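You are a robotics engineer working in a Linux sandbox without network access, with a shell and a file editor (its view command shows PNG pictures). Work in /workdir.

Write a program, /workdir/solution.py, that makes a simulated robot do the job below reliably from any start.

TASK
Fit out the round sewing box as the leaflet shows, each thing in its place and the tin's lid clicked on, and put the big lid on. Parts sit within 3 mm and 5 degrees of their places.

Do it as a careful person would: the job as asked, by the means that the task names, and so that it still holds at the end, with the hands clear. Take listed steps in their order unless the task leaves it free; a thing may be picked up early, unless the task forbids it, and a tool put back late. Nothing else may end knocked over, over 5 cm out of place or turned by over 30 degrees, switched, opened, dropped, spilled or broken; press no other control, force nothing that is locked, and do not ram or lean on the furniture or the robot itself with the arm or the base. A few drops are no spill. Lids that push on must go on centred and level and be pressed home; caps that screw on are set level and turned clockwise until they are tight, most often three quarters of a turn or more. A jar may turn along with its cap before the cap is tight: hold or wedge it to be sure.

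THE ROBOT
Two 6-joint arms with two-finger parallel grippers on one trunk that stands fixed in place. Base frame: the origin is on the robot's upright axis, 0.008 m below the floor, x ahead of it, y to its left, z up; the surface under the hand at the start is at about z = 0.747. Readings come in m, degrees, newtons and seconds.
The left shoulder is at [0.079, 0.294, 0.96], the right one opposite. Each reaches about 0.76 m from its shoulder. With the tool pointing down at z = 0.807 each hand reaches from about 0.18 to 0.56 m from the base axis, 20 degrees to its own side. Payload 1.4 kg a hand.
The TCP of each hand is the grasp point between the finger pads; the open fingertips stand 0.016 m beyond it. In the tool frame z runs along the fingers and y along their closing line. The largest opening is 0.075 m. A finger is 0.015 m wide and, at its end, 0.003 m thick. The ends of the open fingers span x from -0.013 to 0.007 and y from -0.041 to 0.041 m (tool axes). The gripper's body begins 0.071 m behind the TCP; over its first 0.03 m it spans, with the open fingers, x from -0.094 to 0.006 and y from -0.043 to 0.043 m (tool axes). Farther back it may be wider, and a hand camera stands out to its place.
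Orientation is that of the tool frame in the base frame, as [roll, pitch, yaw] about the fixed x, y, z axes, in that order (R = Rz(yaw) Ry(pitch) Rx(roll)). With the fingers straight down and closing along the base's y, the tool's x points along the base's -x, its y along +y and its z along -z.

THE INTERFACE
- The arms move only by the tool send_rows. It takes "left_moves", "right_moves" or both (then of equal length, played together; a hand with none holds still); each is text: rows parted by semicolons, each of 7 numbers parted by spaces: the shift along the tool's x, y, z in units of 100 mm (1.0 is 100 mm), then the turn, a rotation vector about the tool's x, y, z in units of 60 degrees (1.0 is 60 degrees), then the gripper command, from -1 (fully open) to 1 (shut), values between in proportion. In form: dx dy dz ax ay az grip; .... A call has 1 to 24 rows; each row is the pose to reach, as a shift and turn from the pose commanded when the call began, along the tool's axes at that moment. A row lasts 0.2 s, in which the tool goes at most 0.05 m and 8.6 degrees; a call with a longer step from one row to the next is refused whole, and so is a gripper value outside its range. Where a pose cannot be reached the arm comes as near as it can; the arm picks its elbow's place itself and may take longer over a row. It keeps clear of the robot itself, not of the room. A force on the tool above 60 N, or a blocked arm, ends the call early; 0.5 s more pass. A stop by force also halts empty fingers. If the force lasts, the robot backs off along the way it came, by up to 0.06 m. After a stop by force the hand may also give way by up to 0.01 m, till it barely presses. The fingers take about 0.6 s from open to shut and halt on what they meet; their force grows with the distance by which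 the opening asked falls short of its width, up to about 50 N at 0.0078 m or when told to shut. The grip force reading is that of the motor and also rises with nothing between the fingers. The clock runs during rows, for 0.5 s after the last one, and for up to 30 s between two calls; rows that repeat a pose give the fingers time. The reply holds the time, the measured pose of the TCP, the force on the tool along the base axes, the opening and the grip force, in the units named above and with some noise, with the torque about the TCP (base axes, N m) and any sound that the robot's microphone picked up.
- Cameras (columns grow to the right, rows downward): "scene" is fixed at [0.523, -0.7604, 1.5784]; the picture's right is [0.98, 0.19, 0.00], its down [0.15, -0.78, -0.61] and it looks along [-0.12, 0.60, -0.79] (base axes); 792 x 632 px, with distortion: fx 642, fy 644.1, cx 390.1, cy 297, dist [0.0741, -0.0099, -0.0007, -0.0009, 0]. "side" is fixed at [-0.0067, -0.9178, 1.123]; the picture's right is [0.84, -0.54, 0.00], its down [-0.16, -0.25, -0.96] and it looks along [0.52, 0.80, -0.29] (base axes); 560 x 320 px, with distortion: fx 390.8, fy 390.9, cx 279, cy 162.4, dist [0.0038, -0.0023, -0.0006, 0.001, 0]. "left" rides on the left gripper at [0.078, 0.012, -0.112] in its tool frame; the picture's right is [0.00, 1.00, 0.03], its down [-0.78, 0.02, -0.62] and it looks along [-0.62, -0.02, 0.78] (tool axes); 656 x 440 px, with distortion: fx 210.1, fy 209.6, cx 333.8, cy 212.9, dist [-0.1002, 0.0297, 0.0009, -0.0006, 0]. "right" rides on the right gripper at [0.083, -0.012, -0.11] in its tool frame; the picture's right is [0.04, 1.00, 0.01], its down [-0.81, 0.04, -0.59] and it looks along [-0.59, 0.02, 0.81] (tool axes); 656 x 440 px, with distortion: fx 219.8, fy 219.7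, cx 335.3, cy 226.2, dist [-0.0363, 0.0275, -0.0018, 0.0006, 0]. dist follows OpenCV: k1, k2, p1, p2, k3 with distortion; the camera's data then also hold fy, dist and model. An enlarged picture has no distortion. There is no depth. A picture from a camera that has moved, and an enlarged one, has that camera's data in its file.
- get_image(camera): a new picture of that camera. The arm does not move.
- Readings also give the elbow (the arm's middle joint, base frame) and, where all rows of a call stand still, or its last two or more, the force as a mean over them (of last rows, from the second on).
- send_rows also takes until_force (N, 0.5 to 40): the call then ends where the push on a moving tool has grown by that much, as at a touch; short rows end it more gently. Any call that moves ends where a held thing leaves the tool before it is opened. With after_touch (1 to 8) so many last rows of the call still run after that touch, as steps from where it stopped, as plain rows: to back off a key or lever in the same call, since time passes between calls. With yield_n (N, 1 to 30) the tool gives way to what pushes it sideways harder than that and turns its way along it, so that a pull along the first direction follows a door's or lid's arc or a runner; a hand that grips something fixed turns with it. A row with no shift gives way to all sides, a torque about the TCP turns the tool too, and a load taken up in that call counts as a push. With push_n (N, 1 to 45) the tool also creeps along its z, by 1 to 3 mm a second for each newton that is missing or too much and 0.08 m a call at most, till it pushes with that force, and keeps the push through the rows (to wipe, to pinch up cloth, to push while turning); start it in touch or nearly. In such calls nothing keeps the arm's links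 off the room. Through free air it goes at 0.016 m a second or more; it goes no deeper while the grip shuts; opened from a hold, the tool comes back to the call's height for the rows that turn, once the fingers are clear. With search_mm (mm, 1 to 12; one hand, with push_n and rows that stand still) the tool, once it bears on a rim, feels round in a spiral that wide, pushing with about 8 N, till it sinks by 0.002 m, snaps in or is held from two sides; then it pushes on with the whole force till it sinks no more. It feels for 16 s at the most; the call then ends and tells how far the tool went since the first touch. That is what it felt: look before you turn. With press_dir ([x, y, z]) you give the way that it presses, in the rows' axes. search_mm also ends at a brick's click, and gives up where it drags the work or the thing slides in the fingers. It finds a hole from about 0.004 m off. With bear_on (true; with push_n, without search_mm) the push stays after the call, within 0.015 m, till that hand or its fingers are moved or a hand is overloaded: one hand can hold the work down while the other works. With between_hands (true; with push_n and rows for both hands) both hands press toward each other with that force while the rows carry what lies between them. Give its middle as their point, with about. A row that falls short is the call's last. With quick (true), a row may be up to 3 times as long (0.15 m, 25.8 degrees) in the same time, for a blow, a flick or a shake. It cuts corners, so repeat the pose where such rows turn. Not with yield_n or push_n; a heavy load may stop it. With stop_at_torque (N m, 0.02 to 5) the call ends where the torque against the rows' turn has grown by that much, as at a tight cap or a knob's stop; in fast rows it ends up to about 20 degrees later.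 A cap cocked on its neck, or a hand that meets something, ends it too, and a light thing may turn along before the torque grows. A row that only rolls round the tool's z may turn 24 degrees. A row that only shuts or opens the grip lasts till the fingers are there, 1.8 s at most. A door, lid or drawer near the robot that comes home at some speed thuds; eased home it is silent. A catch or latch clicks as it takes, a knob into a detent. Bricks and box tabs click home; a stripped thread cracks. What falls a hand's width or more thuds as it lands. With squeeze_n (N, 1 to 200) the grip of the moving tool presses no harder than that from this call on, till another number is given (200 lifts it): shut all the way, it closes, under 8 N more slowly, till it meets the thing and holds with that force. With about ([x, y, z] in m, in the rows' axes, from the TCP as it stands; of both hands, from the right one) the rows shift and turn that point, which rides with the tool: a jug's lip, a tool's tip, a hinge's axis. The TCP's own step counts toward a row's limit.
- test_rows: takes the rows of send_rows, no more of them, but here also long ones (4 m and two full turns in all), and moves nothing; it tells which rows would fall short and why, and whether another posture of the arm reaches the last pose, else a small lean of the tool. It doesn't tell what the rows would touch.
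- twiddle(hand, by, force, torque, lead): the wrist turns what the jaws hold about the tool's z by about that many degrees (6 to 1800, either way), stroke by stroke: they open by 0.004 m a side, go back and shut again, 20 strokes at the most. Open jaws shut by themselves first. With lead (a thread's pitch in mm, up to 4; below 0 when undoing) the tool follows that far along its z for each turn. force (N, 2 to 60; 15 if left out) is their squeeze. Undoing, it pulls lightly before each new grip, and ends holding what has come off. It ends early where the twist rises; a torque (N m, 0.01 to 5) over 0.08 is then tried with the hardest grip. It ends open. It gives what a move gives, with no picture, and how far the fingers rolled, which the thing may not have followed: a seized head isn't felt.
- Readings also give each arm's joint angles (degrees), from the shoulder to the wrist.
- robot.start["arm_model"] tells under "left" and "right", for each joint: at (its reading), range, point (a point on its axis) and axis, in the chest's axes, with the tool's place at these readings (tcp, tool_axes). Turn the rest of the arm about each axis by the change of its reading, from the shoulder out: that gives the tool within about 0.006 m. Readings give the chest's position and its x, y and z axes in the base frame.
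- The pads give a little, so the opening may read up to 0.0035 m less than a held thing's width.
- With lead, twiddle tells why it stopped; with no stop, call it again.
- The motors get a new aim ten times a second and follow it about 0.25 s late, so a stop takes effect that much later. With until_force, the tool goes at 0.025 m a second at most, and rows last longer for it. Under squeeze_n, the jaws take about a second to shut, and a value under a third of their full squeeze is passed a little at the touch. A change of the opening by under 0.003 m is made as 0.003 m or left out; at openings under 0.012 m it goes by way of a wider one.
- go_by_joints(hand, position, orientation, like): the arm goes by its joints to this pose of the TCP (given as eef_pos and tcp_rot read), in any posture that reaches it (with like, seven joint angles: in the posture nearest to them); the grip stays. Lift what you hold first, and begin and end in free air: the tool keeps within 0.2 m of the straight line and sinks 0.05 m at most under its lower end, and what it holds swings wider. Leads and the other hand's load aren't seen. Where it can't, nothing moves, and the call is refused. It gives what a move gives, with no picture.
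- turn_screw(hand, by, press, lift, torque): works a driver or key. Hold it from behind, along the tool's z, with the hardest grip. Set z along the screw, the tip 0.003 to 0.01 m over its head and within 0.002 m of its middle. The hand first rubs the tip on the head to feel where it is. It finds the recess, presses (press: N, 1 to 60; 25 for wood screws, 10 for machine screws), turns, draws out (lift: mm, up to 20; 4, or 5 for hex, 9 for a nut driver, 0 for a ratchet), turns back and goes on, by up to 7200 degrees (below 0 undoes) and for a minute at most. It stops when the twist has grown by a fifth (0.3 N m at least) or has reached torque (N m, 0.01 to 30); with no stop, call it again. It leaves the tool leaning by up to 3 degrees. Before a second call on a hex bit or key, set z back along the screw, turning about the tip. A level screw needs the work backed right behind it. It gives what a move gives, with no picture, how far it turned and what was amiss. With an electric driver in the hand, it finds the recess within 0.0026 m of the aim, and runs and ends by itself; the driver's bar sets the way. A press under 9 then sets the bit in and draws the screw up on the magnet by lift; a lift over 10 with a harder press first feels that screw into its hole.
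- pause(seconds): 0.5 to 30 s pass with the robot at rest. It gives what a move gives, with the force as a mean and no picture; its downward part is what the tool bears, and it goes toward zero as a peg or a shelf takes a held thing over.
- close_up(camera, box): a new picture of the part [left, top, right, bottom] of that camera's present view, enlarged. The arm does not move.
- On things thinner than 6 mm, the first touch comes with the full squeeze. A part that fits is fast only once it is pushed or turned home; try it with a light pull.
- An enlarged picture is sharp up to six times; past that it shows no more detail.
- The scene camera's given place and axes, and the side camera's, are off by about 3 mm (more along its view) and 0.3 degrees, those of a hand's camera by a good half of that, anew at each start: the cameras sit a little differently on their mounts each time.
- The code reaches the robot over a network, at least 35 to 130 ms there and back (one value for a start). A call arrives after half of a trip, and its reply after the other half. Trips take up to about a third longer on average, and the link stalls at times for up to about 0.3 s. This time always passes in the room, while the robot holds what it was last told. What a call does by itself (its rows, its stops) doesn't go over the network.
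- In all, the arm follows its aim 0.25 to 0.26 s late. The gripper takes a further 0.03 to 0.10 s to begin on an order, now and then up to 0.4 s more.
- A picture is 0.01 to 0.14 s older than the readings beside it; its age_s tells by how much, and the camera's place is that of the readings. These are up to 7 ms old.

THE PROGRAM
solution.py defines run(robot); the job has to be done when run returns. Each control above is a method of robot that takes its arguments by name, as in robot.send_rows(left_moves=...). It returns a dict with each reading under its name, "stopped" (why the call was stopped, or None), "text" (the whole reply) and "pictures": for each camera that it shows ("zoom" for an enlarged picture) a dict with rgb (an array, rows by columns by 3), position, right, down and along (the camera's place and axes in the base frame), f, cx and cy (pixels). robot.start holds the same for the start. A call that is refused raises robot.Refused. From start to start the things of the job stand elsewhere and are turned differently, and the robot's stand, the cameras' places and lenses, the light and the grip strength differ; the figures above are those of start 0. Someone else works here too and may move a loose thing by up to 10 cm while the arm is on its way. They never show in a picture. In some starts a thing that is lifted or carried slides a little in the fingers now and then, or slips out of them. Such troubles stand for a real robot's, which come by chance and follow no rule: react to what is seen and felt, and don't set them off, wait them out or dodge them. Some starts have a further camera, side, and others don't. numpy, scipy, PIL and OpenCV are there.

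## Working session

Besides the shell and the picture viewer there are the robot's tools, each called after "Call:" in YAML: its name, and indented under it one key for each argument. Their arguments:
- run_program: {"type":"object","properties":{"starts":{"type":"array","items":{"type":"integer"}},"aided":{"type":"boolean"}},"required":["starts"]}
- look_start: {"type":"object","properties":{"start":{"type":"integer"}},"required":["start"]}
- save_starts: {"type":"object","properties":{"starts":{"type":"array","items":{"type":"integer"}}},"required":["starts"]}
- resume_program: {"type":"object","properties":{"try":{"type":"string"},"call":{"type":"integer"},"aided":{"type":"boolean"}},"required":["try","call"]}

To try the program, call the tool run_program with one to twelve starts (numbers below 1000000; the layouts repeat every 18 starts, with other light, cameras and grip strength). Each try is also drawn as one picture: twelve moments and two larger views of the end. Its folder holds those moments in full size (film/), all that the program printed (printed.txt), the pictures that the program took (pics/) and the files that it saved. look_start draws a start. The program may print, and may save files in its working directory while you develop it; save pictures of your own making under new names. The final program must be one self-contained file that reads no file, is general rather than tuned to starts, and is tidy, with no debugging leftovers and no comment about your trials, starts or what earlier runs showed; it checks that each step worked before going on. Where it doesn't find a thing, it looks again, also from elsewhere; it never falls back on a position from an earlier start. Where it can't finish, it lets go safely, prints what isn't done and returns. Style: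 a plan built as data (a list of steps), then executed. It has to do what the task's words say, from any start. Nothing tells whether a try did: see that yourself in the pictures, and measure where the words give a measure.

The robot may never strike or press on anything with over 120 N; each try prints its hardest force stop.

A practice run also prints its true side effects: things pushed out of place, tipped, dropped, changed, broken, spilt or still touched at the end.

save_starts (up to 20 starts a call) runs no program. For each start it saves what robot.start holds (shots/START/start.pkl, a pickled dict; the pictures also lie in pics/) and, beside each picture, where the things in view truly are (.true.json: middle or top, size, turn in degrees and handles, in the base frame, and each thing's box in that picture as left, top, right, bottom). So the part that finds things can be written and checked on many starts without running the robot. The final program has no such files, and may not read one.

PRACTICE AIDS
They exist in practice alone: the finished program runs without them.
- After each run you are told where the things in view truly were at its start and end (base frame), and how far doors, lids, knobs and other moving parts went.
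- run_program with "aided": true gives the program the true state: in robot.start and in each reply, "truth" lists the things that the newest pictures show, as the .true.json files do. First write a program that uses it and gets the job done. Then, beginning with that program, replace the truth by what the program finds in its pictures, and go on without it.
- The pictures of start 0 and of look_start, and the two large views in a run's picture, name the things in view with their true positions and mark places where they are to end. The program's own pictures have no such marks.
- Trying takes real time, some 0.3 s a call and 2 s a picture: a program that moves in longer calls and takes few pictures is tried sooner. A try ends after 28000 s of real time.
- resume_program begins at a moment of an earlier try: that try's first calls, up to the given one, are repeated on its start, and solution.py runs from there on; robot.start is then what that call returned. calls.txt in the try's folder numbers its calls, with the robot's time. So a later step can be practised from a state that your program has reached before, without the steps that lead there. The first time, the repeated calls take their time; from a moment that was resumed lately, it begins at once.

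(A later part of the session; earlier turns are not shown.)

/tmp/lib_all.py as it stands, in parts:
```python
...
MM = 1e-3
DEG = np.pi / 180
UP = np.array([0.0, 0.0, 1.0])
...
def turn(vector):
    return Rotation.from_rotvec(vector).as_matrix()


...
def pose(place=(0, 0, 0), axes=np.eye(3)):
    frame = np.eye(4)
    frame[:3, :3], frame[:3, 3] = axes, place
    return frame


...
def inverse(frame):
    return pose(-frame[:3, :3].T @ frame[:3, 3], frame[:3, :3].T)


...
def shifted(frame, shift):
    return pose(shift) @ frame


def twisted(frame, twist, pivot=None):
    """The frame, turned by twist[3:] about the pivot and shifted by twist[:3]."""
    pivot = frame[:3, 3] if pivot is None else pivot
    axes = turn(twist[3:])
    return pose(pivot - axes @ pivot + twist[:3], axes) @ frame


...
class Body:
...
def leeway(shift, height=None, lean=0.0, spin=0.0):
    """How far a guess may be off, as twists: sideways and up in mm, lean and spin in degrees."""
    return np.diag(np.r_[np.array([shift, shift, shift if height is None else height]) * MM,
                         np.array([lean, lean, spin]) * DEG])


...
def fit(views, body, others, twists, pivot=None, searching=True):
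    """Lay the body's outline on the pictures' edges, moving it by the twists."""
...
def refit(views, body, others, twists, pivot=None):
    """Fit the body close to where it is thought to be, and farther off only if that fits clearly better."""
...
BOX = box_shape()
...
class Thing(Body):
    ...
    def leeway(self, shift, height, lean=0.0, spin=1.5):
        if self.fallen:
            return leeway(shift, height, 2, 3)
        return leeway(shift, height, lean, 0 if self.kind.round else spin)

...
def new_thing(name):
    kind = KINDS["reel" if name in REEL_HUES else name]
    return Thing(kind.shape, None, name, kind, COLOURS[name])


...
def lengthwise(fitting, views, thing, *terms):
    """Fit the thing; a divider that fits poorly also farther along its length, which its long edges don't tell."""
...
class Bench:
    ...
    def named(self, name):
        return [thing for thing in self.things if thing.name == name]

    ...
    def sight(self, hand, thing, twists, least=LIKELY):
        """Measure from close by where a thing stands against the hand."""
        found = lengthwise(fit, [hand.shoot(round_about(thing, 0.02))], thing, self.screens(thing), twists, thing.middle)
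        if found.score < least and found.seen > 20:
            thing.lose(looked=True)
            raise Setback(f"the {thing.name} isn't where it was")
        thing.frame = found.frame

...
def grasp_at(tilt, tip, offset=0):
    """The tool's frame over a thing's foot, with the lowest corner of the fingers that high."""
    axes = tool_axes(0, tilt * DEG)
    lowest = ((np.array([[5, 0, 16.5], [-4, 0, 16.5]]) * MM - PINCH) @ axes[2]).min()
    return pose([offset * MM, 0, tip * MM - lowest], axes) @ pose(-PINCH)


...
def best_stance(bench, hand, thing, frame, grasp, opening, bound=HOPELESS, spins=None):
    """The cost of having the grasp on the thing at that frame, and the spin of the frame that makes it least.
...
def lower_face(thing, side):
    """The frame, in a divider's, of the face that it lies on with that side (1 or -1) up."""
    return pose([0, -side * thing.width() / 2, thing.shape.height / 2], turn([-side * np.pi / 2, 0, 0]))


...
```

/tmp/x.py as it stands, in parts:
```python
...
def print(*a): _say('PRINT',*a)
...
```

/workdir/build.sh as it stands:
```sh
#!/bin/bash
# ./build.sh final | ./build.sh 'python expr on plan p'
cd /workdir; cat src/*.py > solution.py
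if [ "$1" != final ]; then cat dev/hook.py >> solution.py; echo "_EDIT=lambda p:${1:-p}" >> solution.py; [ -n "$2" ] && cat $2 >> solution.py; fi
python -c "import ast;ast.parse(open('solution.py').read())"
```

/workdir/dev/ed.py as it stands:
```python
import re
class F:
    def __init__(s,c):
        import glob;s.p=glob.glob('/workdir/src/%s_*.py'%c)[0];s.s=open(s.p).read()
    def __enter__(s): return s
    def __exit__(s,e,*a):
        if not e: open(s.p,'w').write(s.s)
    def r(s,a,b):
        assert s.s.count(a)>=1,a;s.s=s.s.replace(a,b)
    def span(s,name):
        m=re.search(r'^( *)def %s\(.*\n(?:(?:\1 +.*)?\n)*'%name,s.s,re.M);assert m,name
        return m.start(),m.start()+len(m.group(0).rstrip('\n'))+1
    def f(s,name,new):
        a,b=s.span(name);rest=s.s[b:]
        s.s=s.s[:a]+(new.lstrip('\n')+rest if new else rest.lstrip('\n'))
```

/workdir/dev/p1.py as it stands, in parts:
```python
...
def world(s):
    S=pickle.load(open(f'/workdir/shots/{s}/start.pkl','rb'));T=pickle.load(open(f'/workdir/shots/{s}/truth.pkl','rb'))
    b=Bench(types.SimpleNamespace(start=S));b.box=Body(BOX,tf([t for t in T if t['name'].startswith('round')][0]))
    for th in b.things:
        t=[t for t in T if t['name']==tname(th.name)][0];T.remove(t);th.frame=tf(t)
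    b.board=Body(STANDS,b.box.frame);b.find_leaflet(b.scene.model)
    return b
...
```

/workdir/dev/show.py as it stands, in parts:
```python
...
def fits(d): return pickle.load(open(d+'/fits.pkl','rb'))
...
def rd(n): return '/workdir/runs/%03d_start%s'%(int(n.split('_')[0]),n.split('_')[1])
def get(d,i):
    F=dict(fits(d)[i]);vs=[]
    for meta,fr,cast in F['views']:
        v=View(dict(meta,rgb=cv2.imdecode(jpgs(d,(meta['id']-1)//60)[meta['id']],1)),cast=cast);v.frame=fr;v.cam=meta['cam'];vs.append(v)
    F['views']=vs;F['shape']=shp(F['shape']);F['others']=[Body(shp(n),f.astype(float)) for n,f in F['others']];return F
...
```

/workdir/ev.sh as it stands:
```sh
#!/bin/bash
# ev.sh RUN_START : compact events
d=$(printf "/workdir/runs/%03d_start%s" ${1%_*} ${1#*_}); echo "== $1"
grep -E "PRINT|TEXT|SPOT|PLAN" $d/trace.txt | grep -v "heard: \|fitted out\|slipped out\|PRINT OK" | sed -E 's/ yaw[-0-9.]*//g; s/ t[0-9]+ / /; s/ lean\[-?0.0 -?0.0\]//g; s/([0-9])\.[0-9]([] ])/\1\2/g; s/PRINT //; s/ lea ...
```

View /workdir/runs/020_start4/film.png

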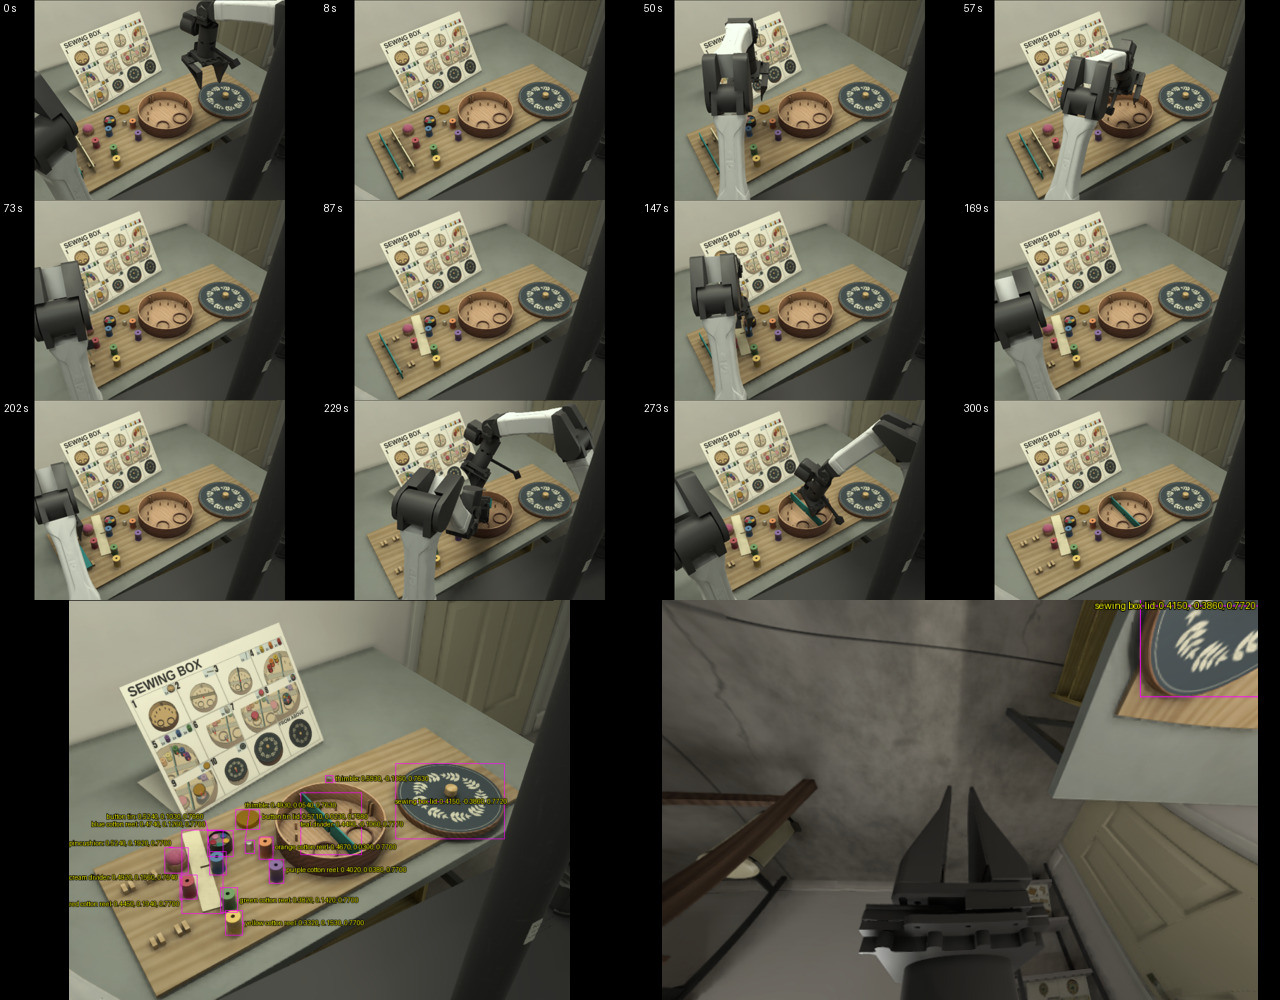

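```bash
cd /workdir; ./py - <<'E'
from ed import F
with F('g') as e:
    e.r("lengthwise(fit, [hand.shoot","fit([hand.shoot")
    e.r("lengthwise(refit, views,","lengthwise(views,")
with F('e') as e:
    e.f('lengthwise','''def lengthwise(views, thing, others, twists, pivot):
    """Refit the thing; a divider that fits poorly also farther along its length, which its long edges don't tell."""
    best = refit(views, thing, others, twists, pivot)
    for along in () if thing.kind.round else (10, -10, 20, -20, 30, -30):
        if 0 < best.score < 0.68:
            found = refit(views, Body(thing.shape, thing.frame @ pose([along * MM, 0, 0])), others, twists, pivot)
            if found.score > max(best.score + 0.12, 0.72) and found.seen > 0.8 * best.seen:
                best = found
    return best
''')
with F('i') as e:
    e.r("bench.sight(hand, thing, thing.leeway(1.2, 1.2), 0)","bench.sight(hand, thing, leeway(1.2, spin=0 if thing.kind.round else 1.5), 0)")
E
./build.sh final; ./py - <<'E'
from show import *
import glob,time
d=rd('20_1')
for i in [i for i,F in enumerate(fits(d)) if i>517 and F['who']=='m:watch' and not F['searching']][:8]:
    F=get(d,i);th=new_thing(F['name']);box=[o for o in F['others'] if o.shape is BOX][0];t=time.time()
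    th.frame=twisted(F['guess'],np.r_[0,0,0,-5.5*DEG*box.frame[:3,0]],F['pivot'])
    f=lengthwise(F['views'],th,F['others'],F['twists'],F['pivot']);L=inverse(box.frame)@f.frame
    print(i,'%.2f/%d'%(f.score,f.seen),(L[:3,3]/MM).round(),(L[:2,2]/DEG).round(),round(time.time()-t,1))
E
```

```text
521 0.80/301 [-28.   2.  81.] [8. 6.] 2.9
530 0.55/296 [ 2. -5. 55.] [-0.  6.] 4.2
539 0.83/266 [-25.  -1.  57.] [-0.  6.] 2.7
548 0.63/287 [-2. -0. 57.] [-0.  6.] 4.2
557 0.82/263 [-26.  -1.  50.] [1. 7.] 1.9
566 0.64/294 [-6. -2. 44.] [4. 7.] 4.3
575 0.82/273 [-28.   2.  57.] [0. 6.] 2.8
584 0.83/271 [-27.  -2.  57.] [-0.  6.] 2.8
```

```bash
cd /workdir; ./py - <<'E'
from p1 import *
import p1
b=world(0);th=b.named('cream divider')[0]
for lean in (65,72,80,90):
  for y in (428,385,300):
    fr=b.box.frame@pose([.019,y*MM,0],turn([lean*DEG,0,0]));th.frame=shifted(fr,UP*(b.level-Body(th.shape,fr).lowest))
    side=np.sign(th.frame[2,1]);face=lower_face(th,side)
    print(lean,y,[[round(min(best_stance(b,b.hands[0],th,th.frame@face,grasp_at(t,tip,o),.036+2*g)[0] for t in (0,14) for o in (-14,14,-35)),1) for tip in (-2,0)] for g in (.0055,.003)])
E
```

```text
65 428 [[np.float64(13.1), np.float64(6.0)], [np.float64(8.1), np.float64(2.0)]]
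65 385 [[np.float64(13.1), np.float64(6.0)], [np.float64(8.1), np.float64(2.0)]]
65 300 [[np.float64(13.1), np.float64(6.0)], [np.float64(8.1), np.float64(2.0)]]
72 428 [[np.float64(9.8), np.float64(2.5)], [np.float64(6.0), np.float64(1.6)]]
72 385 [[np.float64(9.8), np.float64(2.5)], [np.float64(6.0), np.float64(1.6)]]
72 300 [[np.float64(9.8), np.float64(2.5)], [np.float64(6.0), np.float64(1.6)]]
80 428 [[np.float64(5.9), np.float64(1.5)], [np.float64(3.4), np.float64(1.2)]]
80 385 [[np.float64(5.9), np.float64(3.2)], [np.float64(3.4), np.float64(1.2)]]
80 300 [[np.float64(5.9), np.float64(1.5)], [np.float64(3.5), np.float64(1.2)]]
90 428 [[np.float64(1.9), np.float64(0.8)], [np.float64(1.8), np.float64(0.7)]]
90 385 [[np.float64(2.6), np.float64(2.1)], [np.float64(10.7), np.float64(10.7)]]
90 300 [[np.float64(1.9), np.float64(0.8)], [np.float64(1.8), np.float64(0.8)]]
```

```bash
cd /workdir; ./py - <<'E'
from ed import F
with F('h') as e:
    e.r("/ MM, -3, 0) - 2\n","/ MM, -3, 0) - 2 + 5 * abs(thing.frame[2, 2])\n")
E
cat dev/drop.py > /tmp/x.py; cat >> /tmp/x.py <<'E'
_WHICH=lambda n,R:'divider' in n
_PART=lambda R:R.uniform(0,0.13)
E
./build.sh 'p[:2]' /tmp/x.py; rm -rf runs/*/pics
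```

```text
(no output)
```

Call:
run_program:
  starts: [0,8,9,10,11,12,13,14]
  aided: true

```text
start 0: the program ran to its end; ended at 272 s after 220 calls; force stops 0; side effects: none; picture: runs/021_start0/film.png
truly, at the start (base frame, m): cream divider middle [0.386, 0.34, 0.777], turned -176.0 degrees; teal divider middle [0.405, 0.282, 0.778], turned -160.0 degrees; red cotton reel middle [0.291, 0.186, 0.777], turned -157.0 degrees; orange cotton reel middle [0.331, 0.077, 0.777], turned 163.0 degrees; yellow cotton reel middle [0.443, 0.233, 0.777], turned 156.0 degrees; purple cotton reel middle [0.27, 0.036, 0.777], turned -100.0 degrees; blue cotton reel middle [0.347, 0.198, 0.777], turned 4.0 degrees; green cotton reel middle [0.467, 0.067, 0.777], turned -111.0 degrees; thimble middle [0.302, 0.112, 0.77], turned 111.0 degrees; thimble middle [0.397, 0.112, 0.77], turned -28.0 degrees; pincushion middle [0.503, 0.227, 0.777], turned -107.0 degrees; button tin middle [0.481, 0.163, 0.773], turned 133.0 degrees; sewing box lid middle [0.351, -0.378, 0.779], turned 50.0 degrees; button tin lid middle [0.544, 0.058, 0.765], turned 1.0 degrees; round sewing box middle [0.391, -0.071, 0.785], turned -86.0 degrees; sewing project board middle [0.416, -0.07, 0.759], turned -86.0 degrees
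truly, at the end (base frame, m): cream divider middle [0.392, -0.072, 0.783], turned 94.0 degrees; teal divider middle [0.392, -0.072, 0.783], turned -176.0 degrees; red cotton reel middle [0.291, 0.186, 0.777], turned -157.0 degrees; orange cotton reel middle [0.331, 0.077, 0.777], turned 163.0 degrees; yellow cotton reel middle [0.443, 0.233, 0.777], turned 156.0 degrees; purple cotton reel middle [0.27, 0.036, 0.777], turned -100.0 degrees; blue cotton reel middle [0.347, 0.198, 0.777], turned 4.0 degrees; green cotton reel middle [0.467, 0.067, 0.777], turned -111.0 degrees; thimble middle [0.302, 0.112, 0.77], turned 111.0 degrees; thimble middle [0.397, 0.112, 0.77], turned -28.0 degrees; pincushion middle [0.503, 0.227, 0.777], turned -107.0 degrees; button tin middle [0.481, 0.163, 0.773], turned 133.0 degrees; sewing box lid middle [0.351, -0.378, 0.779], turned 50.0 degrees; button tin lid middle [0.544, 0.058, 0.765], turned 1.0 degrees
calls 220 pics 114 sim 272 real 470 cpu 66

start 8: the program ran to its end; ended at 348 s after 312 calls; force stops 0; side effects: none; picture: runs/021_start8/film.png
truly, at the start (base frame, m): cream divider middle [0.533, 0.128, 0.763], turned 174.0 degrees; teal divider middle [0.538, 0.173, 0.763], turned 174.0 degrees; red cotton reel middle [0.499, 0.011, 0.763], turned 179.0 degrees; orange cotton reel middle [0.499, 0.068, 0.763], turned 142.0 degrees; yellow cotton reel middle [0.56, 0.063, 0.763], turned 75.0 degrees; purple cotton reel middle [0.592, -0.021, 0.763], turned -62.0 degrees; blue cotton reel middle [0.411, -0.012, 0.763], turned -155.0 degrees; green cotton reel middle [0.409, 0.095, 0.763], turned 157.0 degrees; thimble middle [0.614, -0.203, 0.756], turned 111.0 degrees; thimble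 middle [0.444, -0.052, 0.756], turned 103.0 degrees; pincushion middle [0.61, 0.049, 0.763], turned -156.0 degrees; button tin middle [0.654, -0.042, 0.759], turned 0.0 degrees; sewing box lid middle [0.381, -0.466, 0.765], turned -25.0 degrees; button tin lid middle [0.631, -0.144, 0.75], turned -172.0 degrees; round sewing box middle [0.471, -0.212, 0.771], turned -96.0 degrees; sewing project board middle [0.496, -0.215, 0.745], turned -96.0 degrees
truly, at the end (base frame, m): cream divider middle [0.475, -0.213, 0.769], turned -95.0 degrees; teal divider middle [0.476, -0.213, 0.769], turned 175.0 degrees; red cotton reel middle [0.499, 0.011, 0.763], turned 179.0 degrees; orange cotton reel middle [0.499, 0.068, 0.763], turned 142.0 degrees; yellow cotton reel middle [0.56, 0.063, 0.763], turned 75.0 degrees; purple cotton reel middle [0.592, -0.021, 0.763], turned -62.0 degrees; blue cotton reel middle [0.411, -0.012, 0.763], turned -155.0 degrees; green cotton reel middle [0.409, 0.095, 0.763], turned 157.0 degrees; thimble middle [0.614, -0.203, 0.756], turned 111.0 degrees; thimble middle [0.444, -0.052, 0.756], turned 103.0 degrees; pincushion middle [0.61, 0.049, 0.763], turned -156.0 degrees; button tin middle [0.654, -0.042, 0.759], turned 0.0 degrees; sewing box lid middle [0.381, -0.466, 0.765], turned -25.0 degrees; button tin lid middle [0.631, -0.144, 0.75], turned -172.0 degrees
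calls 312 pics 169 sim 348 real 587 cpu 59

start 9: the program ran to its end; ended at 298 s after 255 calls; force stops 0; side effects: none; picture: runs/021_start9/film.png
truly, at the start (base frame, m): cream divider middle [0.539, 0.384, 0.773], turned 179.0 degrees; teal divider middle [0.539, 0.339, 0.773], turned 179.0 degrees; red cotton reel middle [0.513, 0.224, 0.773], turned 130.0 degrees; orange cotton reel middle [0.402, 0.259, 0.773], turned 156.0 degrees; yellow cotton reel middle [0.563, 0.228, 0.773], turned -157.0 degrees; purple cotton reel middle [0.536, 0.291, 0.773], turned -160.0 degrees; blue cotton reel middle [0.412, 0.158, 0.773], turned -2.0 degrees; green cotton reel middle [0.473, 0.3, 0.773], turned 115.0 degrees; thimble middle [0.412, 0.213, 0.766], turned -80.0 degrees; thimble middle [0.485, 0.141, 0.766], turned -155.0 degrees; pincushion middle [0.6, 0.278, 0.773], turned 108.0 degrees; button tin middle [0.626, 0.19, 0.769], turned -149.0 degrees; sewing box lid middle [0.459, -0.292, 0.775], turned -78.0 degrees; button tin lid middle [0.634, 0.1, 0.76], turned 121.0 degrees; round sewing box middle [0.509, -0.005, 0.781], turned -91.0 degrees; sewing project board middle [0.534, -0.006, 0.755], turned -91.0 degrees
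truly, at the end (base frame, m): cream divider middle [0.508, -0.007, 0.779], turned 89.0 degrees; teal divider middle [0.508, -0.007, 0.779], turned 179.0 degrees; red cotton reel middle [0.513, 0.224, 0.773], turned 130.0 degrees; orange cotton reel middle [0.402, 0.259, 0.773], turned 156.0 degrees; yellow cotton reel middle [0.563, 0.228, 0.773], turned -157.0 degrees; purple cotton reel middle [0.536, 0.291, 0.773], turned -160.0 degrees; blue cotton reel middle [0.412, 0.158, 0.773], turned -2.0 degrees; green cotton reel middle [0.473, 0.3, 0.773], turned 115.0 degrees; thimble middle [0.412, 0.213, 0.766], turned -80.0 degrees; thimble middle [0.485, 0.141, 0.766], turned -155.0 degrees; pincushion middle [0.6, 0.278, 0.773], turned 108.0 degrees; button tin middle [0.626, 0.19, 0.769], turned -149.0 degrees; sewing box lid middle [0.459, -0.292, 0.775], turned -78.0 degrees; button tin lid middle [0.634, 0.1, 0.76], turned 121.0 degrees
calls 255 pics 132 sim 298 real 490 cpu 65

start 10: the program ran to its end; ended at 280 s after 237 calls; force stops 0; side effects: none; picture: runs/021_start10/film.png
truly, at the start (base frame, m): cream divider middle [0.414, 0.2, 0.773], turned -1.0 degrees; teal divider middle [0.413, 0.263, 0.773], turned -1.0 degrees; red cotton reel middle [0.376, 0.085, 0.773], turned -125.0 degrees; orange cotton reel middle [0.42, 0.116, 0.773], turned -32.0 degrees; yellow cotton reel middle [0.424, 0.022, 0.773], turned 161.0 degrees; green cotton reel middle [0.338, 0.026, 0.773], turned 100.0 degrees; blue cotton reel middle [0.307, 0.13, 0.773], turned -153.0 degrees; purple cotton reel middle [0.346, 0.154, 0.773], turned -22.0 degrees; thimble middle [0.459, 0.06, 0.766], turned 4.0 degrees; thimble middle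 [0.458, 0.03, 0.766], turned -17.0 degrees; pincushion middle [0.493, 0.162, 0.773], turned -80.0 degrees; button tin middle [0.529, 0.076, 0.769], turned -101.0 degrees; sewing box lid middle [0.432, -0.403, 0.775], turned -146.0 degrees; button tin lid middle [0.546, -0.005, 0.76], turned -124.0 degrees; round sewing box middle [0.381, -0.127, 0.781], turned -91.0 degrees; sewing project board middle [0.406, -0.127, 0.755], turned -91.0 degrees
truly, at the end (base frame, m): cream divider middle [0.383, -0.127, 0.779], turned -91.0 degrees; teal divider middle [0.383, -0.126, 0.779], turned -1.0 degrees; red cotton reel middle [0.376, 0.085, 0.773], turned -125.0 degrees; orange cotton reel middle [0.42, 0.116, 0.773], turned -32.0 degrees; yellow cotton reel middle [0.424, 0.022, 0.773], turned 161.0 degrees; green cotton reel middle [0.338, 0.026, 0.773], turned 100.0 degrees; blue cotton reel middle [0.307, 0.13, 0.773], turned -153.0 degrees; purple cotton reel middle [0.346, 0.154, 0.773], turned -22.0 degrees; thimble middle [0.459, 0.06, 0.766], turned 4.0 degrees; thimble middle [0.458, 0.03, 0.766], turned -17.0 degrees; pincushion middle [0.493, 0.162, 0.773], turned -80.0 degrees; button tin middle [0.529, 0.076, 0.769], turned -101.0 degrees; sewing box lid middle [0.432, -0.403, 0.775], turned -146.0 degrees; button tin lid middle [0.546, -0.005, 0.76], turned -124.0 degrees
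calls 237 pics 123 sim 280 real 454 cpu 47

start 11: the program ran to its end; ended at 249 s after 215 calls; force stops 0; side effects: none; picture: runs/021_start11/film.png
truly, at the start (base frame, m): cream divider middle [0.38, 0.366, 0.775], turned 21.0 degrees; teal divider middle [0.376, 0.317, 0.775], turned -175.0 degrees; red cotton reel middle [0.411, 0.12, 0.775], turned -5.0 degrees; orange cotton reel middle [0.435, 0.2, 0.775], turned -40.0 degrees; yellow cotton reel middle [0.394, 0.272, 0.775], turned -88.0 degrees; purple cotton reel middle [0.356, 0.253, 0.775], turned 133.0 degrees; blue cotton reel middle [0.252, 0.088, 0.775], turned -78.0 degrees; green cotton reel middle [0.304, 0.275, 0.775], turned 100.0 degrees; thimble middle [0.287, 0.182, 0.768], turned -177.0 degrees; thimble middle [0.369, 0.132, 0.768], turned 92.0 degrees; pincushion middle [0.455, 0.248, 0.775], turned -87.0 degrees; button tin middle [0.493, 0.194, 0.771], turned -90.0 degrees; sewing box lid middle [0.362, -0.34, 0.777], turned 145.0 degrees; button tin lid middle [0.509, 0.106, 0.763], turned 88.0 degrees; round sewing box middle [0.381, -0.029, 0.783], turned -85.0 degrees; sewing project board middle [0.406, -0.026, 0.757], turned -85.0 degrees
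truly, at the end (base frame, m): cream divider middle [0.381, -0.029, 0.781], turned -85.0 degrees; teal divider middle [0.381, -0.029, 0.781], turned -175.0 degrees; red cotton reel middle [0.411, 0.12, 0.775], turned -5.0 degrees; orange cotton reel middle [0.435, 0.2, 0.775], turned -40.0 degrees; yellow cotton reel middle [0.394, 0.272, 0.775], turned -88.0 degrees; purple cotton reel middle [0.356, 0.253, 0.775], turned 133.0 degrees; blue cotton reel middle [0.252, 0.088, 0.775], turned -78.0 degrees; green cotton reel middle [0.304, 0.275, 0.775], turned 100.0 degrees; thimble middle [0.287, 0.182, 0.768], turned -177.0 degrees; thimble middle [0.369, 0.132, 0.768], turned 92.0 degrees; pincushion middle [0.455, 0.248, 0.775], turned -87.0 degrees; button tin middle [0.493, 0.194, 0.771], turned -90.0 degrees; sewing box lid middle [0.362, -0.34, 0.777], turned 145.0 degrees; button tin lid middle [0.509, 0.106, 0.763], turned 88.0 degrees
calls 215 pics 111 sim 249 real 417 cpu 44

start 12: the program ran to its end; ended at 247 s after 214 calls; force stops 0; side effects: none; picture: runs/021_start12/film.png
truly, at the start (base frame, m): cream divider middle [0.429, 0.229, 0.768], turned 180.0 degrees; teal divider middle [0.436, 0.199, 0.768], turned 180.0 degrees; red cotton reel middle [0.365, 0.025, 0.768], turned -30.0 degrees; orange cotton reel middle [0.308, -0.001, 0.768], turned 12.0 degrees; yellow cotton reel middle [0.312, 0.04, 0.768], turned 33.0 degrees; purple cotton reel middle [0.424, 0.154, 0.768], turned 75.0 degrees; blue cotton reel middle [0.315, 0.12, 0.768], turned 99.0 degrees; green cotton reel middle [0.354, 0.097, 0.768], turned -54.0 degrees; thimble middle [0.412, 0.0, 0.761], turned -116.0 degrees; thimble middle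 [0.551, -0.129, 0.761], turned -138.0 degrees; pincushion middle [0.527, 0.106, 0.768], turned 38.0 degrees; button tin middle [0.512, 0.026, 0.764], turned 119.0 degrees; sewing box lid middle [0.311, -0.428, 0.77], turned -30.0 degrees; button tin lid middle [0.528, -0.036, 0.756], turned 177.0 degrees; round sewing box middle [0.403, -0.161, 0.776], turned -90.0 degrees; sewing project board middle [0.428, -0.161, 0.75], turned -90.0 degrees
truly, at the end (base frame, m): cream divider middle [0.403, -0.16, 0.774], turned 90.0 degrees; teal divider middle [0.403, -0.16, 0.774], turned -180.0 degrees; red cotton reel middle [0.365, 0.025, 0.768], turned -30.0 degrees; orange cotton reel middle [0.308, -0.001, 0.768], turned 12.0 degrees; yellow cotton reel middle [0.312, 0.04, 0.768], turned 33.0 degrees; purple cotton reel middle [0.424, 0.154, 0.768], turned 75.0 degrees; blue cotton reel middle [0.315, 0.12, 0.768], turned 99.0 degrees; green cotton reel middle [0.354, 0.097, 0.768], turned -54.0 degrees; thimble middle [0.412, 0.0, 0.761], turned -116.0 degrees; thimble middle [0.551, -0.129, 0.761], turned -138.0 degrees; pincushion middle [0.527, 0.106, 0.768], turned 38.0 degrees; button tin middle [0.512, 0.026, 0.764], turned 119.0 degrees; sewing box lid middle [0.311, -0.428, 0.77], turned -30.0 degrees; button tin lid middle [0.528, -0.036, 0.756], turned 177.0 degrees
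calls 214 pics 115 sim 247 real 414 cpu 44

start 13: the program ran to its end; ended at 509 s after 266 calls; force stops 0; side effects: sb under was dropped, not set down; picture: runs/021_start13/film.png
truly, at the start (base frame, m): cream divider middle [0.535, 0.383, 0.775], turned -174.0 degrees; teal divider middle [0.54, 0.338, 0.775], turned -174.0 degrees; red cotton reel middle [0.525, 0.207, 0.775], turned 144.0 degrees; orange cotton reel middle [0.432, 0.246, 0.775], turned 38.0 degrees; yellow cotton reel middle [0.557, 0.26, 0.775], turned 31.0 degrees; green cotton reel middle [0.494, 0.284, 0.775], turned -3.0 degrees; blue cotton reel middle [0.423, 0.133, 0.775], turned 37.0 degrees; purple cotton reel middle [0.474, 0.116, 0.775], turned 132.0 degrees; thimble middle [0.424, 0.209, 0.768], turned 156.0 degrees; thimble middle [0.549, 0.16, 0.768], turned 20.0 degrees; pincushion middle [0.603, 0.256, 0.775], turned -21.0 degrees; button tin middle [0.592, 0.195, 0.771], turned 24.0 degrees; sewing box lid middle [0.636, -0.291, 0.777], turned 7.0 degrees; button tin lid middle [0.669, 0.098, 0.762], turned 177.0 degrees; round sewing box middle [0.554, -0.007, 0.783], turned -84.0 degrees; sewing project board middle [0.578, -0.005, 0.757], turned -84.0 degrees
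truly, at the end (base frame, m): cream divider middle [0.544, 0.354, 0.768], turned -174.0 degrees; teal divider middle [0.558, -0.009, 0.781], turned 6.0 degrees; red cotton reel middle [0.525, 0.205, 0.775], turned 144.0 degrees; orange cotton reel middle [0.433, 0.244, 0.775], turned 38.0 degrees; yellow cotton reel middle [0.561, 0.258, 0.775], turned 31.0 degrees; green cotton reel middle [0.496, 0.267, 0.775], turned 7.0 degrees; blue cotton reel middle [0.423, 0.131, 0.775], turned 37.0 degrees; purple cotton reel middle [0.475, 0.114, 0.775], turned 132.0 degrees; thimble middle [0.425, 0.207, 0.768], turned 156.0 degrees; thimble middle [0.549, 0.159, 0.768], turned 20.0 degrees; pincushion middle [0.604, 0.254, 0.775], turned -21.0 degrees; button tin middle [0.593, 0.194, 0.771], turned 24.0 degrees; sewing box lid middle [0.637, -0.293, 0.777], turned 7.0 degrees; button tin lid middle [0.669, 0.096, 0.762], turned 177.0 degrees
calls 266 pics 123 sim 508 real 1040 cpu 386

start 14: the program ran to its end; ended at 279 s after 238 calls; force stops 0; side effects: none; picture: runs/021_start14/film.png
truly, at the start (base frame, m): cream divider middle [0.472, 0.256, 0.762], turned -2.0 degrees; teal divider middle [0.473, 0.301, 0.762], turned -2.0 degrees; red cotton reel middle [0.462, 0.2, 0.762], turned 78.0 degrees; orange cotton reel middle [0.518, 0.057, 0.762], turned -28.0 degrees; yellow cotton reel middle [0.576, -0.064, 0.762], turned -88.0 degrees; green cotton reel middle [0.404, 0.095, 0.762], turned 139.0 degrees; blue cotton reel middle [0.354, 0.208, 0.762], turned -120.0 degrees; purple cotton reel middle [0.39, 0.232, 0.762], turned -75.0 degrees; thimble middle [0.45, 0.059, 0.755], turned 137.0 degrees; thimble middle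 [0.517, 0.103, 0.755], turned 17.0 degrees; pincushion middle [0.551, 0.179, 0.762], turned -10.0 degrees; button tin middle [0.56, 0.117, 0.758], turned 43.0 degrees; sewing box lid middle [0.43, -0.38, 0.764], turned -94.0 degrees; button tin lid middle [0.573, 0.01, 0.749], turned -18.0 degrees; round sewing box middle [0.436, -0.088, 0.77], turned -92.0 degrees; sewing project board middle [0.461, -0.089, 0.744], turned -92.0 degrees
truly, at the end (base frame, m): cream divider middle [0.438, -0.088, 0.768], turned -91.0 degrees; teal divider middle [0.438, -0.088, 0.768], turned -1.0 degrees; red cotton reel middle [0.462, 0.2, 0.762], turned 78.0 degrees; orange cotton reel middle [0.518, 0.057, 0.762], turned -28.0 degrees; yellow cotton reel middle [0.576, -0.064, 0.762], turned -88.0 degrees; green cotton reel middle [0.404, 0.095, 0.762], turned 139.0 degrees; blue cotton reel middle [0.354, 0.208, 0.762], turned -120.0 degrees; purple cotton reel middle [0.39, 0.232, 0.762], turned -75.0 degrees; thimble middle [0.45, 0.059, 0.755], turned 137.0 degrees; thimble middle [0.517, 0.103, 0.755], turned 17.0 degrees; pincushion middle [0.551, 0.179, 0.762], turned -10.0 degrees; button tin middle [0.56, 0.117, 0.758], turned 43.0 degrees; sewing box lid middle [0.43, -0.38, 0.764], turned -94.0 degrees; button tin lid middle [0.573, 0.01, 0.749], turned -18.0 degrees
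calls 238 pics 125 sim 278 real 449 cpu 46
```

```bash
cd /workdir; ./ev.sh 21_13 | head -40; grep -c "lift<hand_over" runs/021_*/trace.txt | tr '\n' ' '; grep " M " runs/021_start13/trace.txt | awk '{for(i=1;i<=NF;i++) if($i=="F"){gsub(/[][]/,"");f=sqrt($(i+1)^2+$(i+2)^2+$(i+3)^2); if(f>11) print}}' | cut -c1-130 | head
```

```text
== 21_13
c31 PLAN cream divider left cost 1 tilt 38 from [25 389 -0] to [0 0 6] 46
c45 DROP cream divider u=0.09 [54 293 93] [-0 -0]
c52 SPOT cream divider 1 10.1s [26 385 20] [-0 -55] TRUE[29 362 0] tilt 60
 !what looks like the cream divider can't be taken
c54 SPOT cream divider 1 24.4s [34 375 1] [0 -56] TRUE[29 362 0] tilt 60
c54 PLAN cream divider left cost 3 tilt 90 from [34 375 1] [0 -56] to [-115 25 130] [17 -17] 0
 !the left hand doesn't come to its aim
 !what looks like the cream divider can't be taken
c83 SPOT cream divider 1 24.5s [26 385 19] [-0 -55] TRUE[29 362 0] tilt 60
c83 PLAN cream divider left cost 12 tilt 90 from [26 385 19] [-0 -55] to [-115 25 130] [17 -17] 0
 !no longer where it was: cream divider
c89 PLAN cream divider left cost 13 tilt 90 from [30 377 2] [-0 -51] to [-115 25 130] [17 -17] 0
 !the fingers didn't get hold of the cream divider
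c109 SPOT cream divider 1 28.1s None
c113 SPOT cream divider 4 106.8s [-142 -227 -1] TRUE[30 360 0] tilt 60
c113 PLAN cream divider left cost 2 tilt 42 from [-142 -227 -1] to [0 0 6] 46
 !no longer where it was: cream divider
c120 PLAN cream divider left cost 5 tilt 46 from [-137 -242 -19] [-1 -5] to [0 0 6] 46
 !the cream divider isn't where it was
c133 SPOT cream divider 1 27.1s None
c137 SPOT cream divider 4 108.1s [26 384 17] [0 -54] TRUE[30 362 0] tilt 60
c137 IMPASSE neither hand can take the cream divider to its place TRUE[30 362 0] tilt 60
c137 PLAN teal divider left cost 11 tilt 34 from [25 342 -1] to [0 0 6] 46
 !no longer where it was: cream divider
c143 PLAN teal divider left cost 2 tilt 30 from [28 344 -2] to [0 0 6] 46
c157 DROP teal divider u=0.04 [42 279 88] [-0 0]
c164 SPOT teal divider 1 8.2s [45 297 1] [1 54] TRUE[45 315 0] tilt 70
c164 PLAN teal divider left cost 8 tilt 90 from [45 297 1] [1 54] to [-115 27 130] [17 -17] 0
c185 PLAN teal divider right cost 0 tilt 30 from [-118 30 131] [17 -17] to [0 0 6] 46
runs/021_start0/trace.txt:0 runs/021_start10/trace.txt:0 runs/021_start11/trace.txt:0 runs/021_start12/trace.txt:0 runs/021_start13/trace.txt:1 runs/021_start14/trace.txt:0 runs/021_start8/trace.txt:0 runs/021_start9/trace.txt:0 c59 t131 M l settle<pick lag 0.0 -2.9 8.5 F -7 0 9 w47.5 g0 q3=55 tip 50.0 362.6 27.4 
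c60 t132 M l settle<pick lag -0.4 -4.1 11.7 F -3 1 11 w47.5 g1 q3=55 tip 49.6 362.7 26.2 
c61 t133 M l settle<pick lag -0.6 -5.6 14.7 F -1 5 15 w47.5 g1 q3=56 tip 49.6 362.5 25.6 
c62 t134 M l settle<pick lag -1.0 -7.2 16.2 F -1 5 19 w47.5 g1 q3=56 tip 49.6 362.4 25.1 
c64 t135 M l settle<pick lag 1.7 -6.2 16.2 F -5 3 16 w47.5 g1 q3=53 tip 49.6 362.8 24.6 
c65 t136 M l settle<pick lag 3.3 -6.4 16.4 F -2 4 17 w47.5 g1 q3=52 tip 49.9 362.5 24.8 
c66 t137 M l settle<pick lag 4.6 -6.5 16.4 F 0 5 17 w47.5 g1 q3=52 tip 49.7 362.4 24.8 
c67 t138 M l settle<pick lag 5.9 -6.3 16.4 F -4 2 16 w47.5 g0 q3=51 tip 49.7 362.6 24.7 
c68 t139 M l settle<pick lag 5.1 -4.7 23.3 F -5 7 26 w47.5 g1 q3=54 tip 47.8 360.8 21.7 
c69 t140 M l settle<pick lag 5.4 -4.5 23.3 F -4 7 26 w47.5 g0 q3=54 tip 47.8 360.8 21.7 
```

View /workdir/runs/021_start13/film.png

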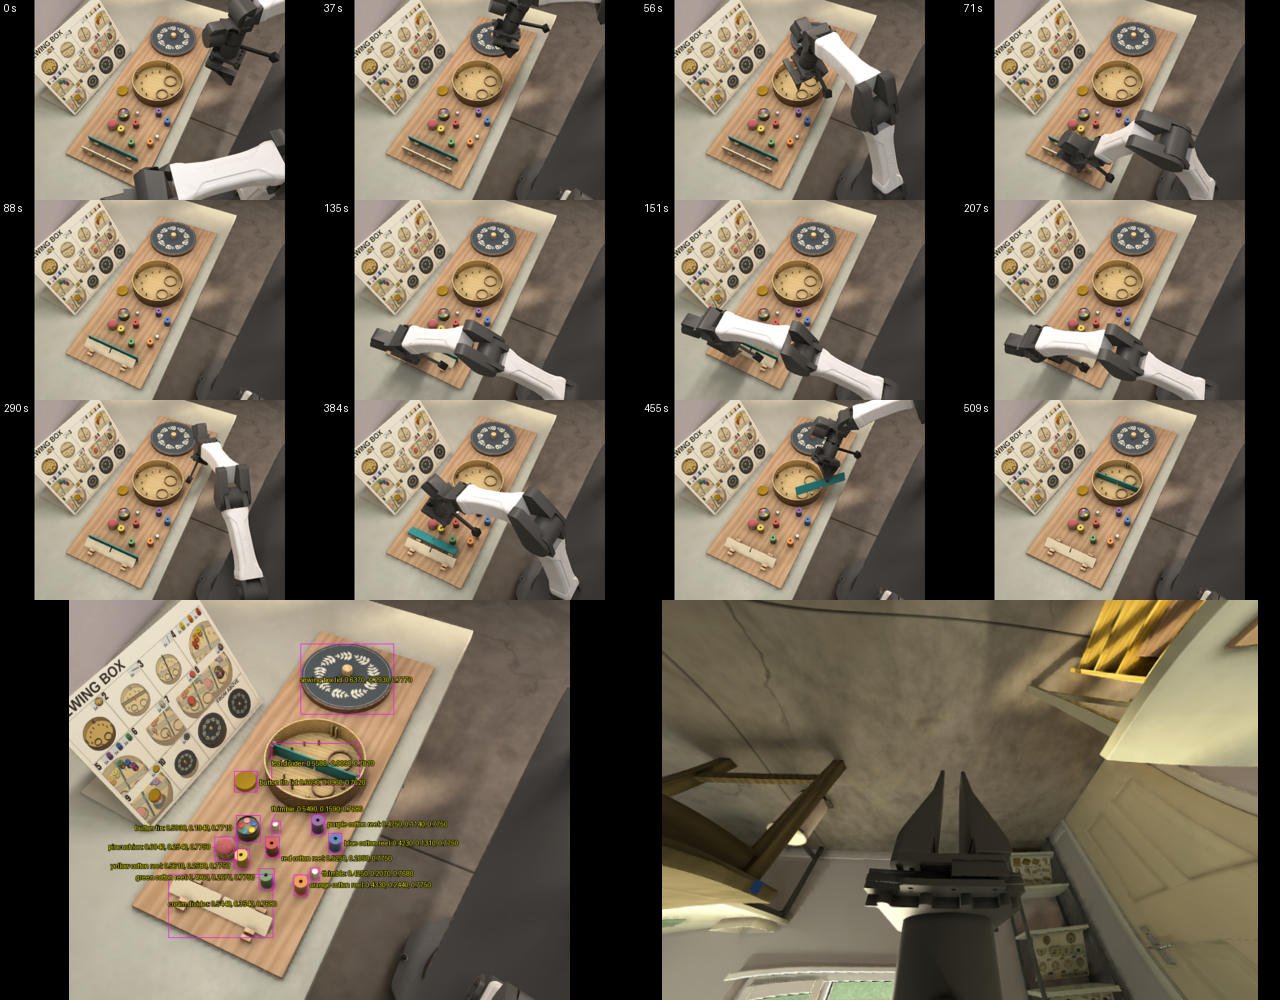

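```bash
cd /workdir; cp -r src dev/src_with_handover; for n in thimble reel pincushion "tin " "tin lid" "big lid" divider; do echo -n "$n: "; cat runs/01[56]_*/trace.txt | grep "m:inspect" | grep "inspect [a-z ]*$n" | awk '{c=$1; for(i=1;i<=NF;i++) if($i ~ /^[01]\.[0-9]+\/[0-9]+$/) print $i}' | sort | head -6 | tr '\n' ' '; echo; done; sed -n 1,150p src/b_vision.py; ./build.sh final; awk 'length>120{print FILENAME": "FNR": "length}' src/*.py
```

```text
thimble: 0.27/88 0.45/65 0.53/110 0.58/118 0.63/120 0.63/120 
reel: 0.88/148 0.89/155 0.89/169 0.89/175 0.89/177 0.89/181 
pincushion: 0.58/183 0.64/197 0.68/173 0.68/204 0.68/208 0.69/206 
tin : 0.46/180 0.61/231 0.61/243 0.79/115 0.79/115 0.79/184 
tin lid: 0.46/180 0.61/231 0.61/243 0.85/225 0.85/228 0.85/234 
big lid: 0.79/479 0.79/479 0.79/479 0.79/495 0.79/495 0.79/495 
divider: 0.83/222 0.87/249 0.89/234 0.92/185 0.92/222 0.92/234 


# ---------------------------------------------------------------- outlines
# An outline is a table with a row for each sample of an edge: its place (3), the edge's
# direction (3) and the way to its lighter side (3, zero where either may be).

def samples(places, directions, lighter=(0, 0, 0)):
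    return np.hstack(np.broadcast_arrays(np.asarray(places) * MM, directions, np.asarray(lighter, float)))


def circle(radius, z, count, at=(0, 0), lighter=0, half=0):
    """A level circle; lighter is 1 for outside and -1 for inside, half 1 for the near and -1 for the far half."""
    out = heading(np.arange(count) * 2 * np.pi / count)
    rows = samples(out * radius + [*at, z], np.cross(UP, out), out * lighter)
    return lambda eye: rows[half * (out * (eye - rows[:, :3])).sum(1) >= 0]


def line(start, end, count, lighter=(0, 0, 0)):
    way = np.subtract(end, start).astype(float)
    rows = samples(start + np.outer((np.arange(count) + 0.5) / count, way), unit(way), lighter)
    return lambda eye: rows


def flanks(low, high, count, at=(0, 0)):
    """The two sides of a cone between two (radius, z) pairs, as seen from the eye."""
    radius, z = (low + np.outer((np.arange(count) + 0.5) / count, np.subtract(high, low))).T
    slope = (high[0] - low[0]) / (high[1] - low[1])

    def seen_from(eye):
        away = eye / MM - [*at, low[1]]
        cosine = (low[0] + slope * away[2]) / max(norm(away[:2]), 1e-6)
        if abs(cosine) > 0.9:
            return np.empty((0, 9))
        outs = heading(np.arctan2(away[1], away[0]) + np.array([-1, 1]) * np.arccos(cosine))
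        return np.vstack([samples(np.outer(radius, out) + np.outer(z, UP) + [*at, 0],
                                  unit(out * slope + UP)) for out in outs])
    return seen_from


def facing(radius, foot, top, count):
    """The line up a cylinder that faces the eye."""
    def seen_from(eye):
        out = radius * unit(eye * [1, 1, 0])
        return line(out + UP * foot, out + UP * top, count)(eye)
    return seen_from


def from_above(edge):
    """An edge that shows only from well above."""
    return lambda eye: edge(eye)[:None if eye[2] > 0.28 * norm(eye) else 0]


def dome(radius, foot, top, count):
    """The horizon of half an ellipsoid."""
    size, middle = np.array([radius, radius, top - foot]), UP * foot
    ring = heading(np.arange(count) * 2 * np.pi / count)

    def seen_from(eye):
        away = (eye / MM - middle) / size
        axis, near = unit(away), 1 / max(norm(away), 1.01)
        side = unit(np.cross(UP, axis))
        out = ring @ [side, np.cross(axis, side), axis]
        places = axis * near + out * np.sqrt(1 - near ** 2)
        return samples(places * size + middle, unit(np.cross(axis, out) * size))[places[:, 2] > 0]
    return seen_from


@dataclass(eq=False)
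class Shape:
    radius: float
    height: float
    solids: list
    edges: list = field(default_factory=list)
    patches: list = field(default_factory=list)

    def skin(self):
        return np.vstack([edge(np.array([1.0, 0, 0.3]))[:, :3] for edge in self.edges])


@dataclass(eq=False)
class Body:
    shape: Shape
    frame: np.ndarray

    @property
    def middle(self):
        return apply(self.frame, UP * self.shape.height / 2)

    @property
    def extent(self):
        return np.hypot(self.shape.radius, self.shape.height / 2)

    @property
    def lowest(self):
        return apply(self.frame, self.shape.skin)[:, 2].min()

    def may_hide(self, other, eye):
        ray, here = other.middle - eye, self.middle - eye
        return norm(here - ray * np.clip(here @ ray / (ray @ ray), 0, 1)) < self.extent + other.extent

    def distance(self, points, limit=1.0):
        """How far the points are from the body, up to the limit."""
        local = apply(inverse(self.frame), points)
        near = (local[..., 2] < self.shape.height + limit) & (norm(local[..., :2]) < self.shape.radius + limit)
        distances = np.full(near.shape, float(limit))
        if near.any():
            distances[near] = np.min([solid.distance(local[near]) for solid in self.shape.solids], 0).clip(None, limit)
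        return distances

    def hides(self, points, eye, margin):
        back = inverse(self.frame)
        points, eye = apply(back, points), apply(back, eye)
        return np.any([solid.hides(points, eye, margin) for solid in self.shape.solids], 0)

    def outline(self, eye, others=(), curves=None):
        """The edges (or other curves) that can be seen from the eye, in the frame that the body stands in."""
        local_eye = apply(inverse(self.frame), eye)
        rows = np.vstack([curve(local_eye) for curve in curves or self.shape.edges])
        axes = self.frame[:3, :3].T
        rows = np.c_[apply(self.frame, rows[:, :3]), rows[:, 3:6] @ axes, rows[:, 6:] @ axes]
        rows = rows[~self.hides(rows[:, :3], eye, -0.15 * MM)]
        for other in others:
            if other is not self and other.may_hide(self, eye):
                rows = rows[~other.hides(rows[:, :3], eye, 0.5 * MM)]
        return rows


# ---------------------------------------------------------------- pictures

class View:
    """A picture with its camera."""

    BINS = 16

    def __init__(self, picture, correction=np.eye(4), cast=0.0):
        self.rgb = np.asarray(picture["rgb"])
        self.size = np.array(self.rgb.shape[1::-1])
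        self.focal = np.array([picture["f"], picture.get("fy", picture["f"])])
        self.centre = np.array([picture["cx"], picture["cy"]])
        self.lens = np.array(picture.get("dist", np.zeros(5)))
        axes = np.array([picture[key] for key in ("right", "down", "along")]).T
        self.frame = correction @ pose(picture["position"], turn(turn_of(axes)))
        self.tones = np.log(cv2.GaussianBlur(self.rgb.astype(np.float32), (0, 0), 0.8) + 12)
        self.cast, self.maps, self.spreads = cast, None, {}

    @property
    def eye(self):
        return self.frame[:3, 3]

src/d_chain.py: 108: 130
src/f_hand.py: 67: 121
src/g_bench.py: 115: 128
src/g_bench.py: 273: 123
src/g_bench.py: 367: 127
src/h_plan.py: 144: 123
src/h_plan.py: 186: 126
src/i_job.py: 22: 123
src/i_job.py: 89: 122
```

```bash
cd /workdir; for n in thimble pincushion "tin lid"; do echo -n "$n: "; for f in runs/01[3-9]_*/trace.txt; do grep "m:inspect $n" $f | awk -v f=$f '{for(i=1;i<=NF;i++) if($i ~ /^[01]\.[0-9]+\/[0-9]+$/) {if($i>m[$1]) m[$1]=$i}} END{for(k in m) print m[k], substr(f,6,12), k}'; done | sort | awk '{if(NR<=6) printf "%s; ", $0} END{print " n=" NR}'; done
```

```text
thimble: 0.00/0 019_start0/t c298; 0.00/0 019_start0/t c584; 0.00/0 019_start17/ c302; 0.34/185 019_start0/t c451; 0.35/95 019_start0/t c453; 0.48/28 019_start17/ c304;  n=86
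pincushion: 0.67/250 014_start12/ c645; 0.67/263 019_start0/t c784; 0.70/209 013_start0/t c356; 0.70/210 014_start0/t c507; 0.71/190 017_start128 c1110; 0.71/197 016_start120 c570;  n=44
tin lid: 0.78/276 014_start10/ c559; 0.84/217 017_start128 c1375; 0.84/227 014_start10/ c596; 0.84/233 017_start114 c680; 0.84/78 017_start136 c630; 0.85/218 013_start17/ c469;  n=53
```

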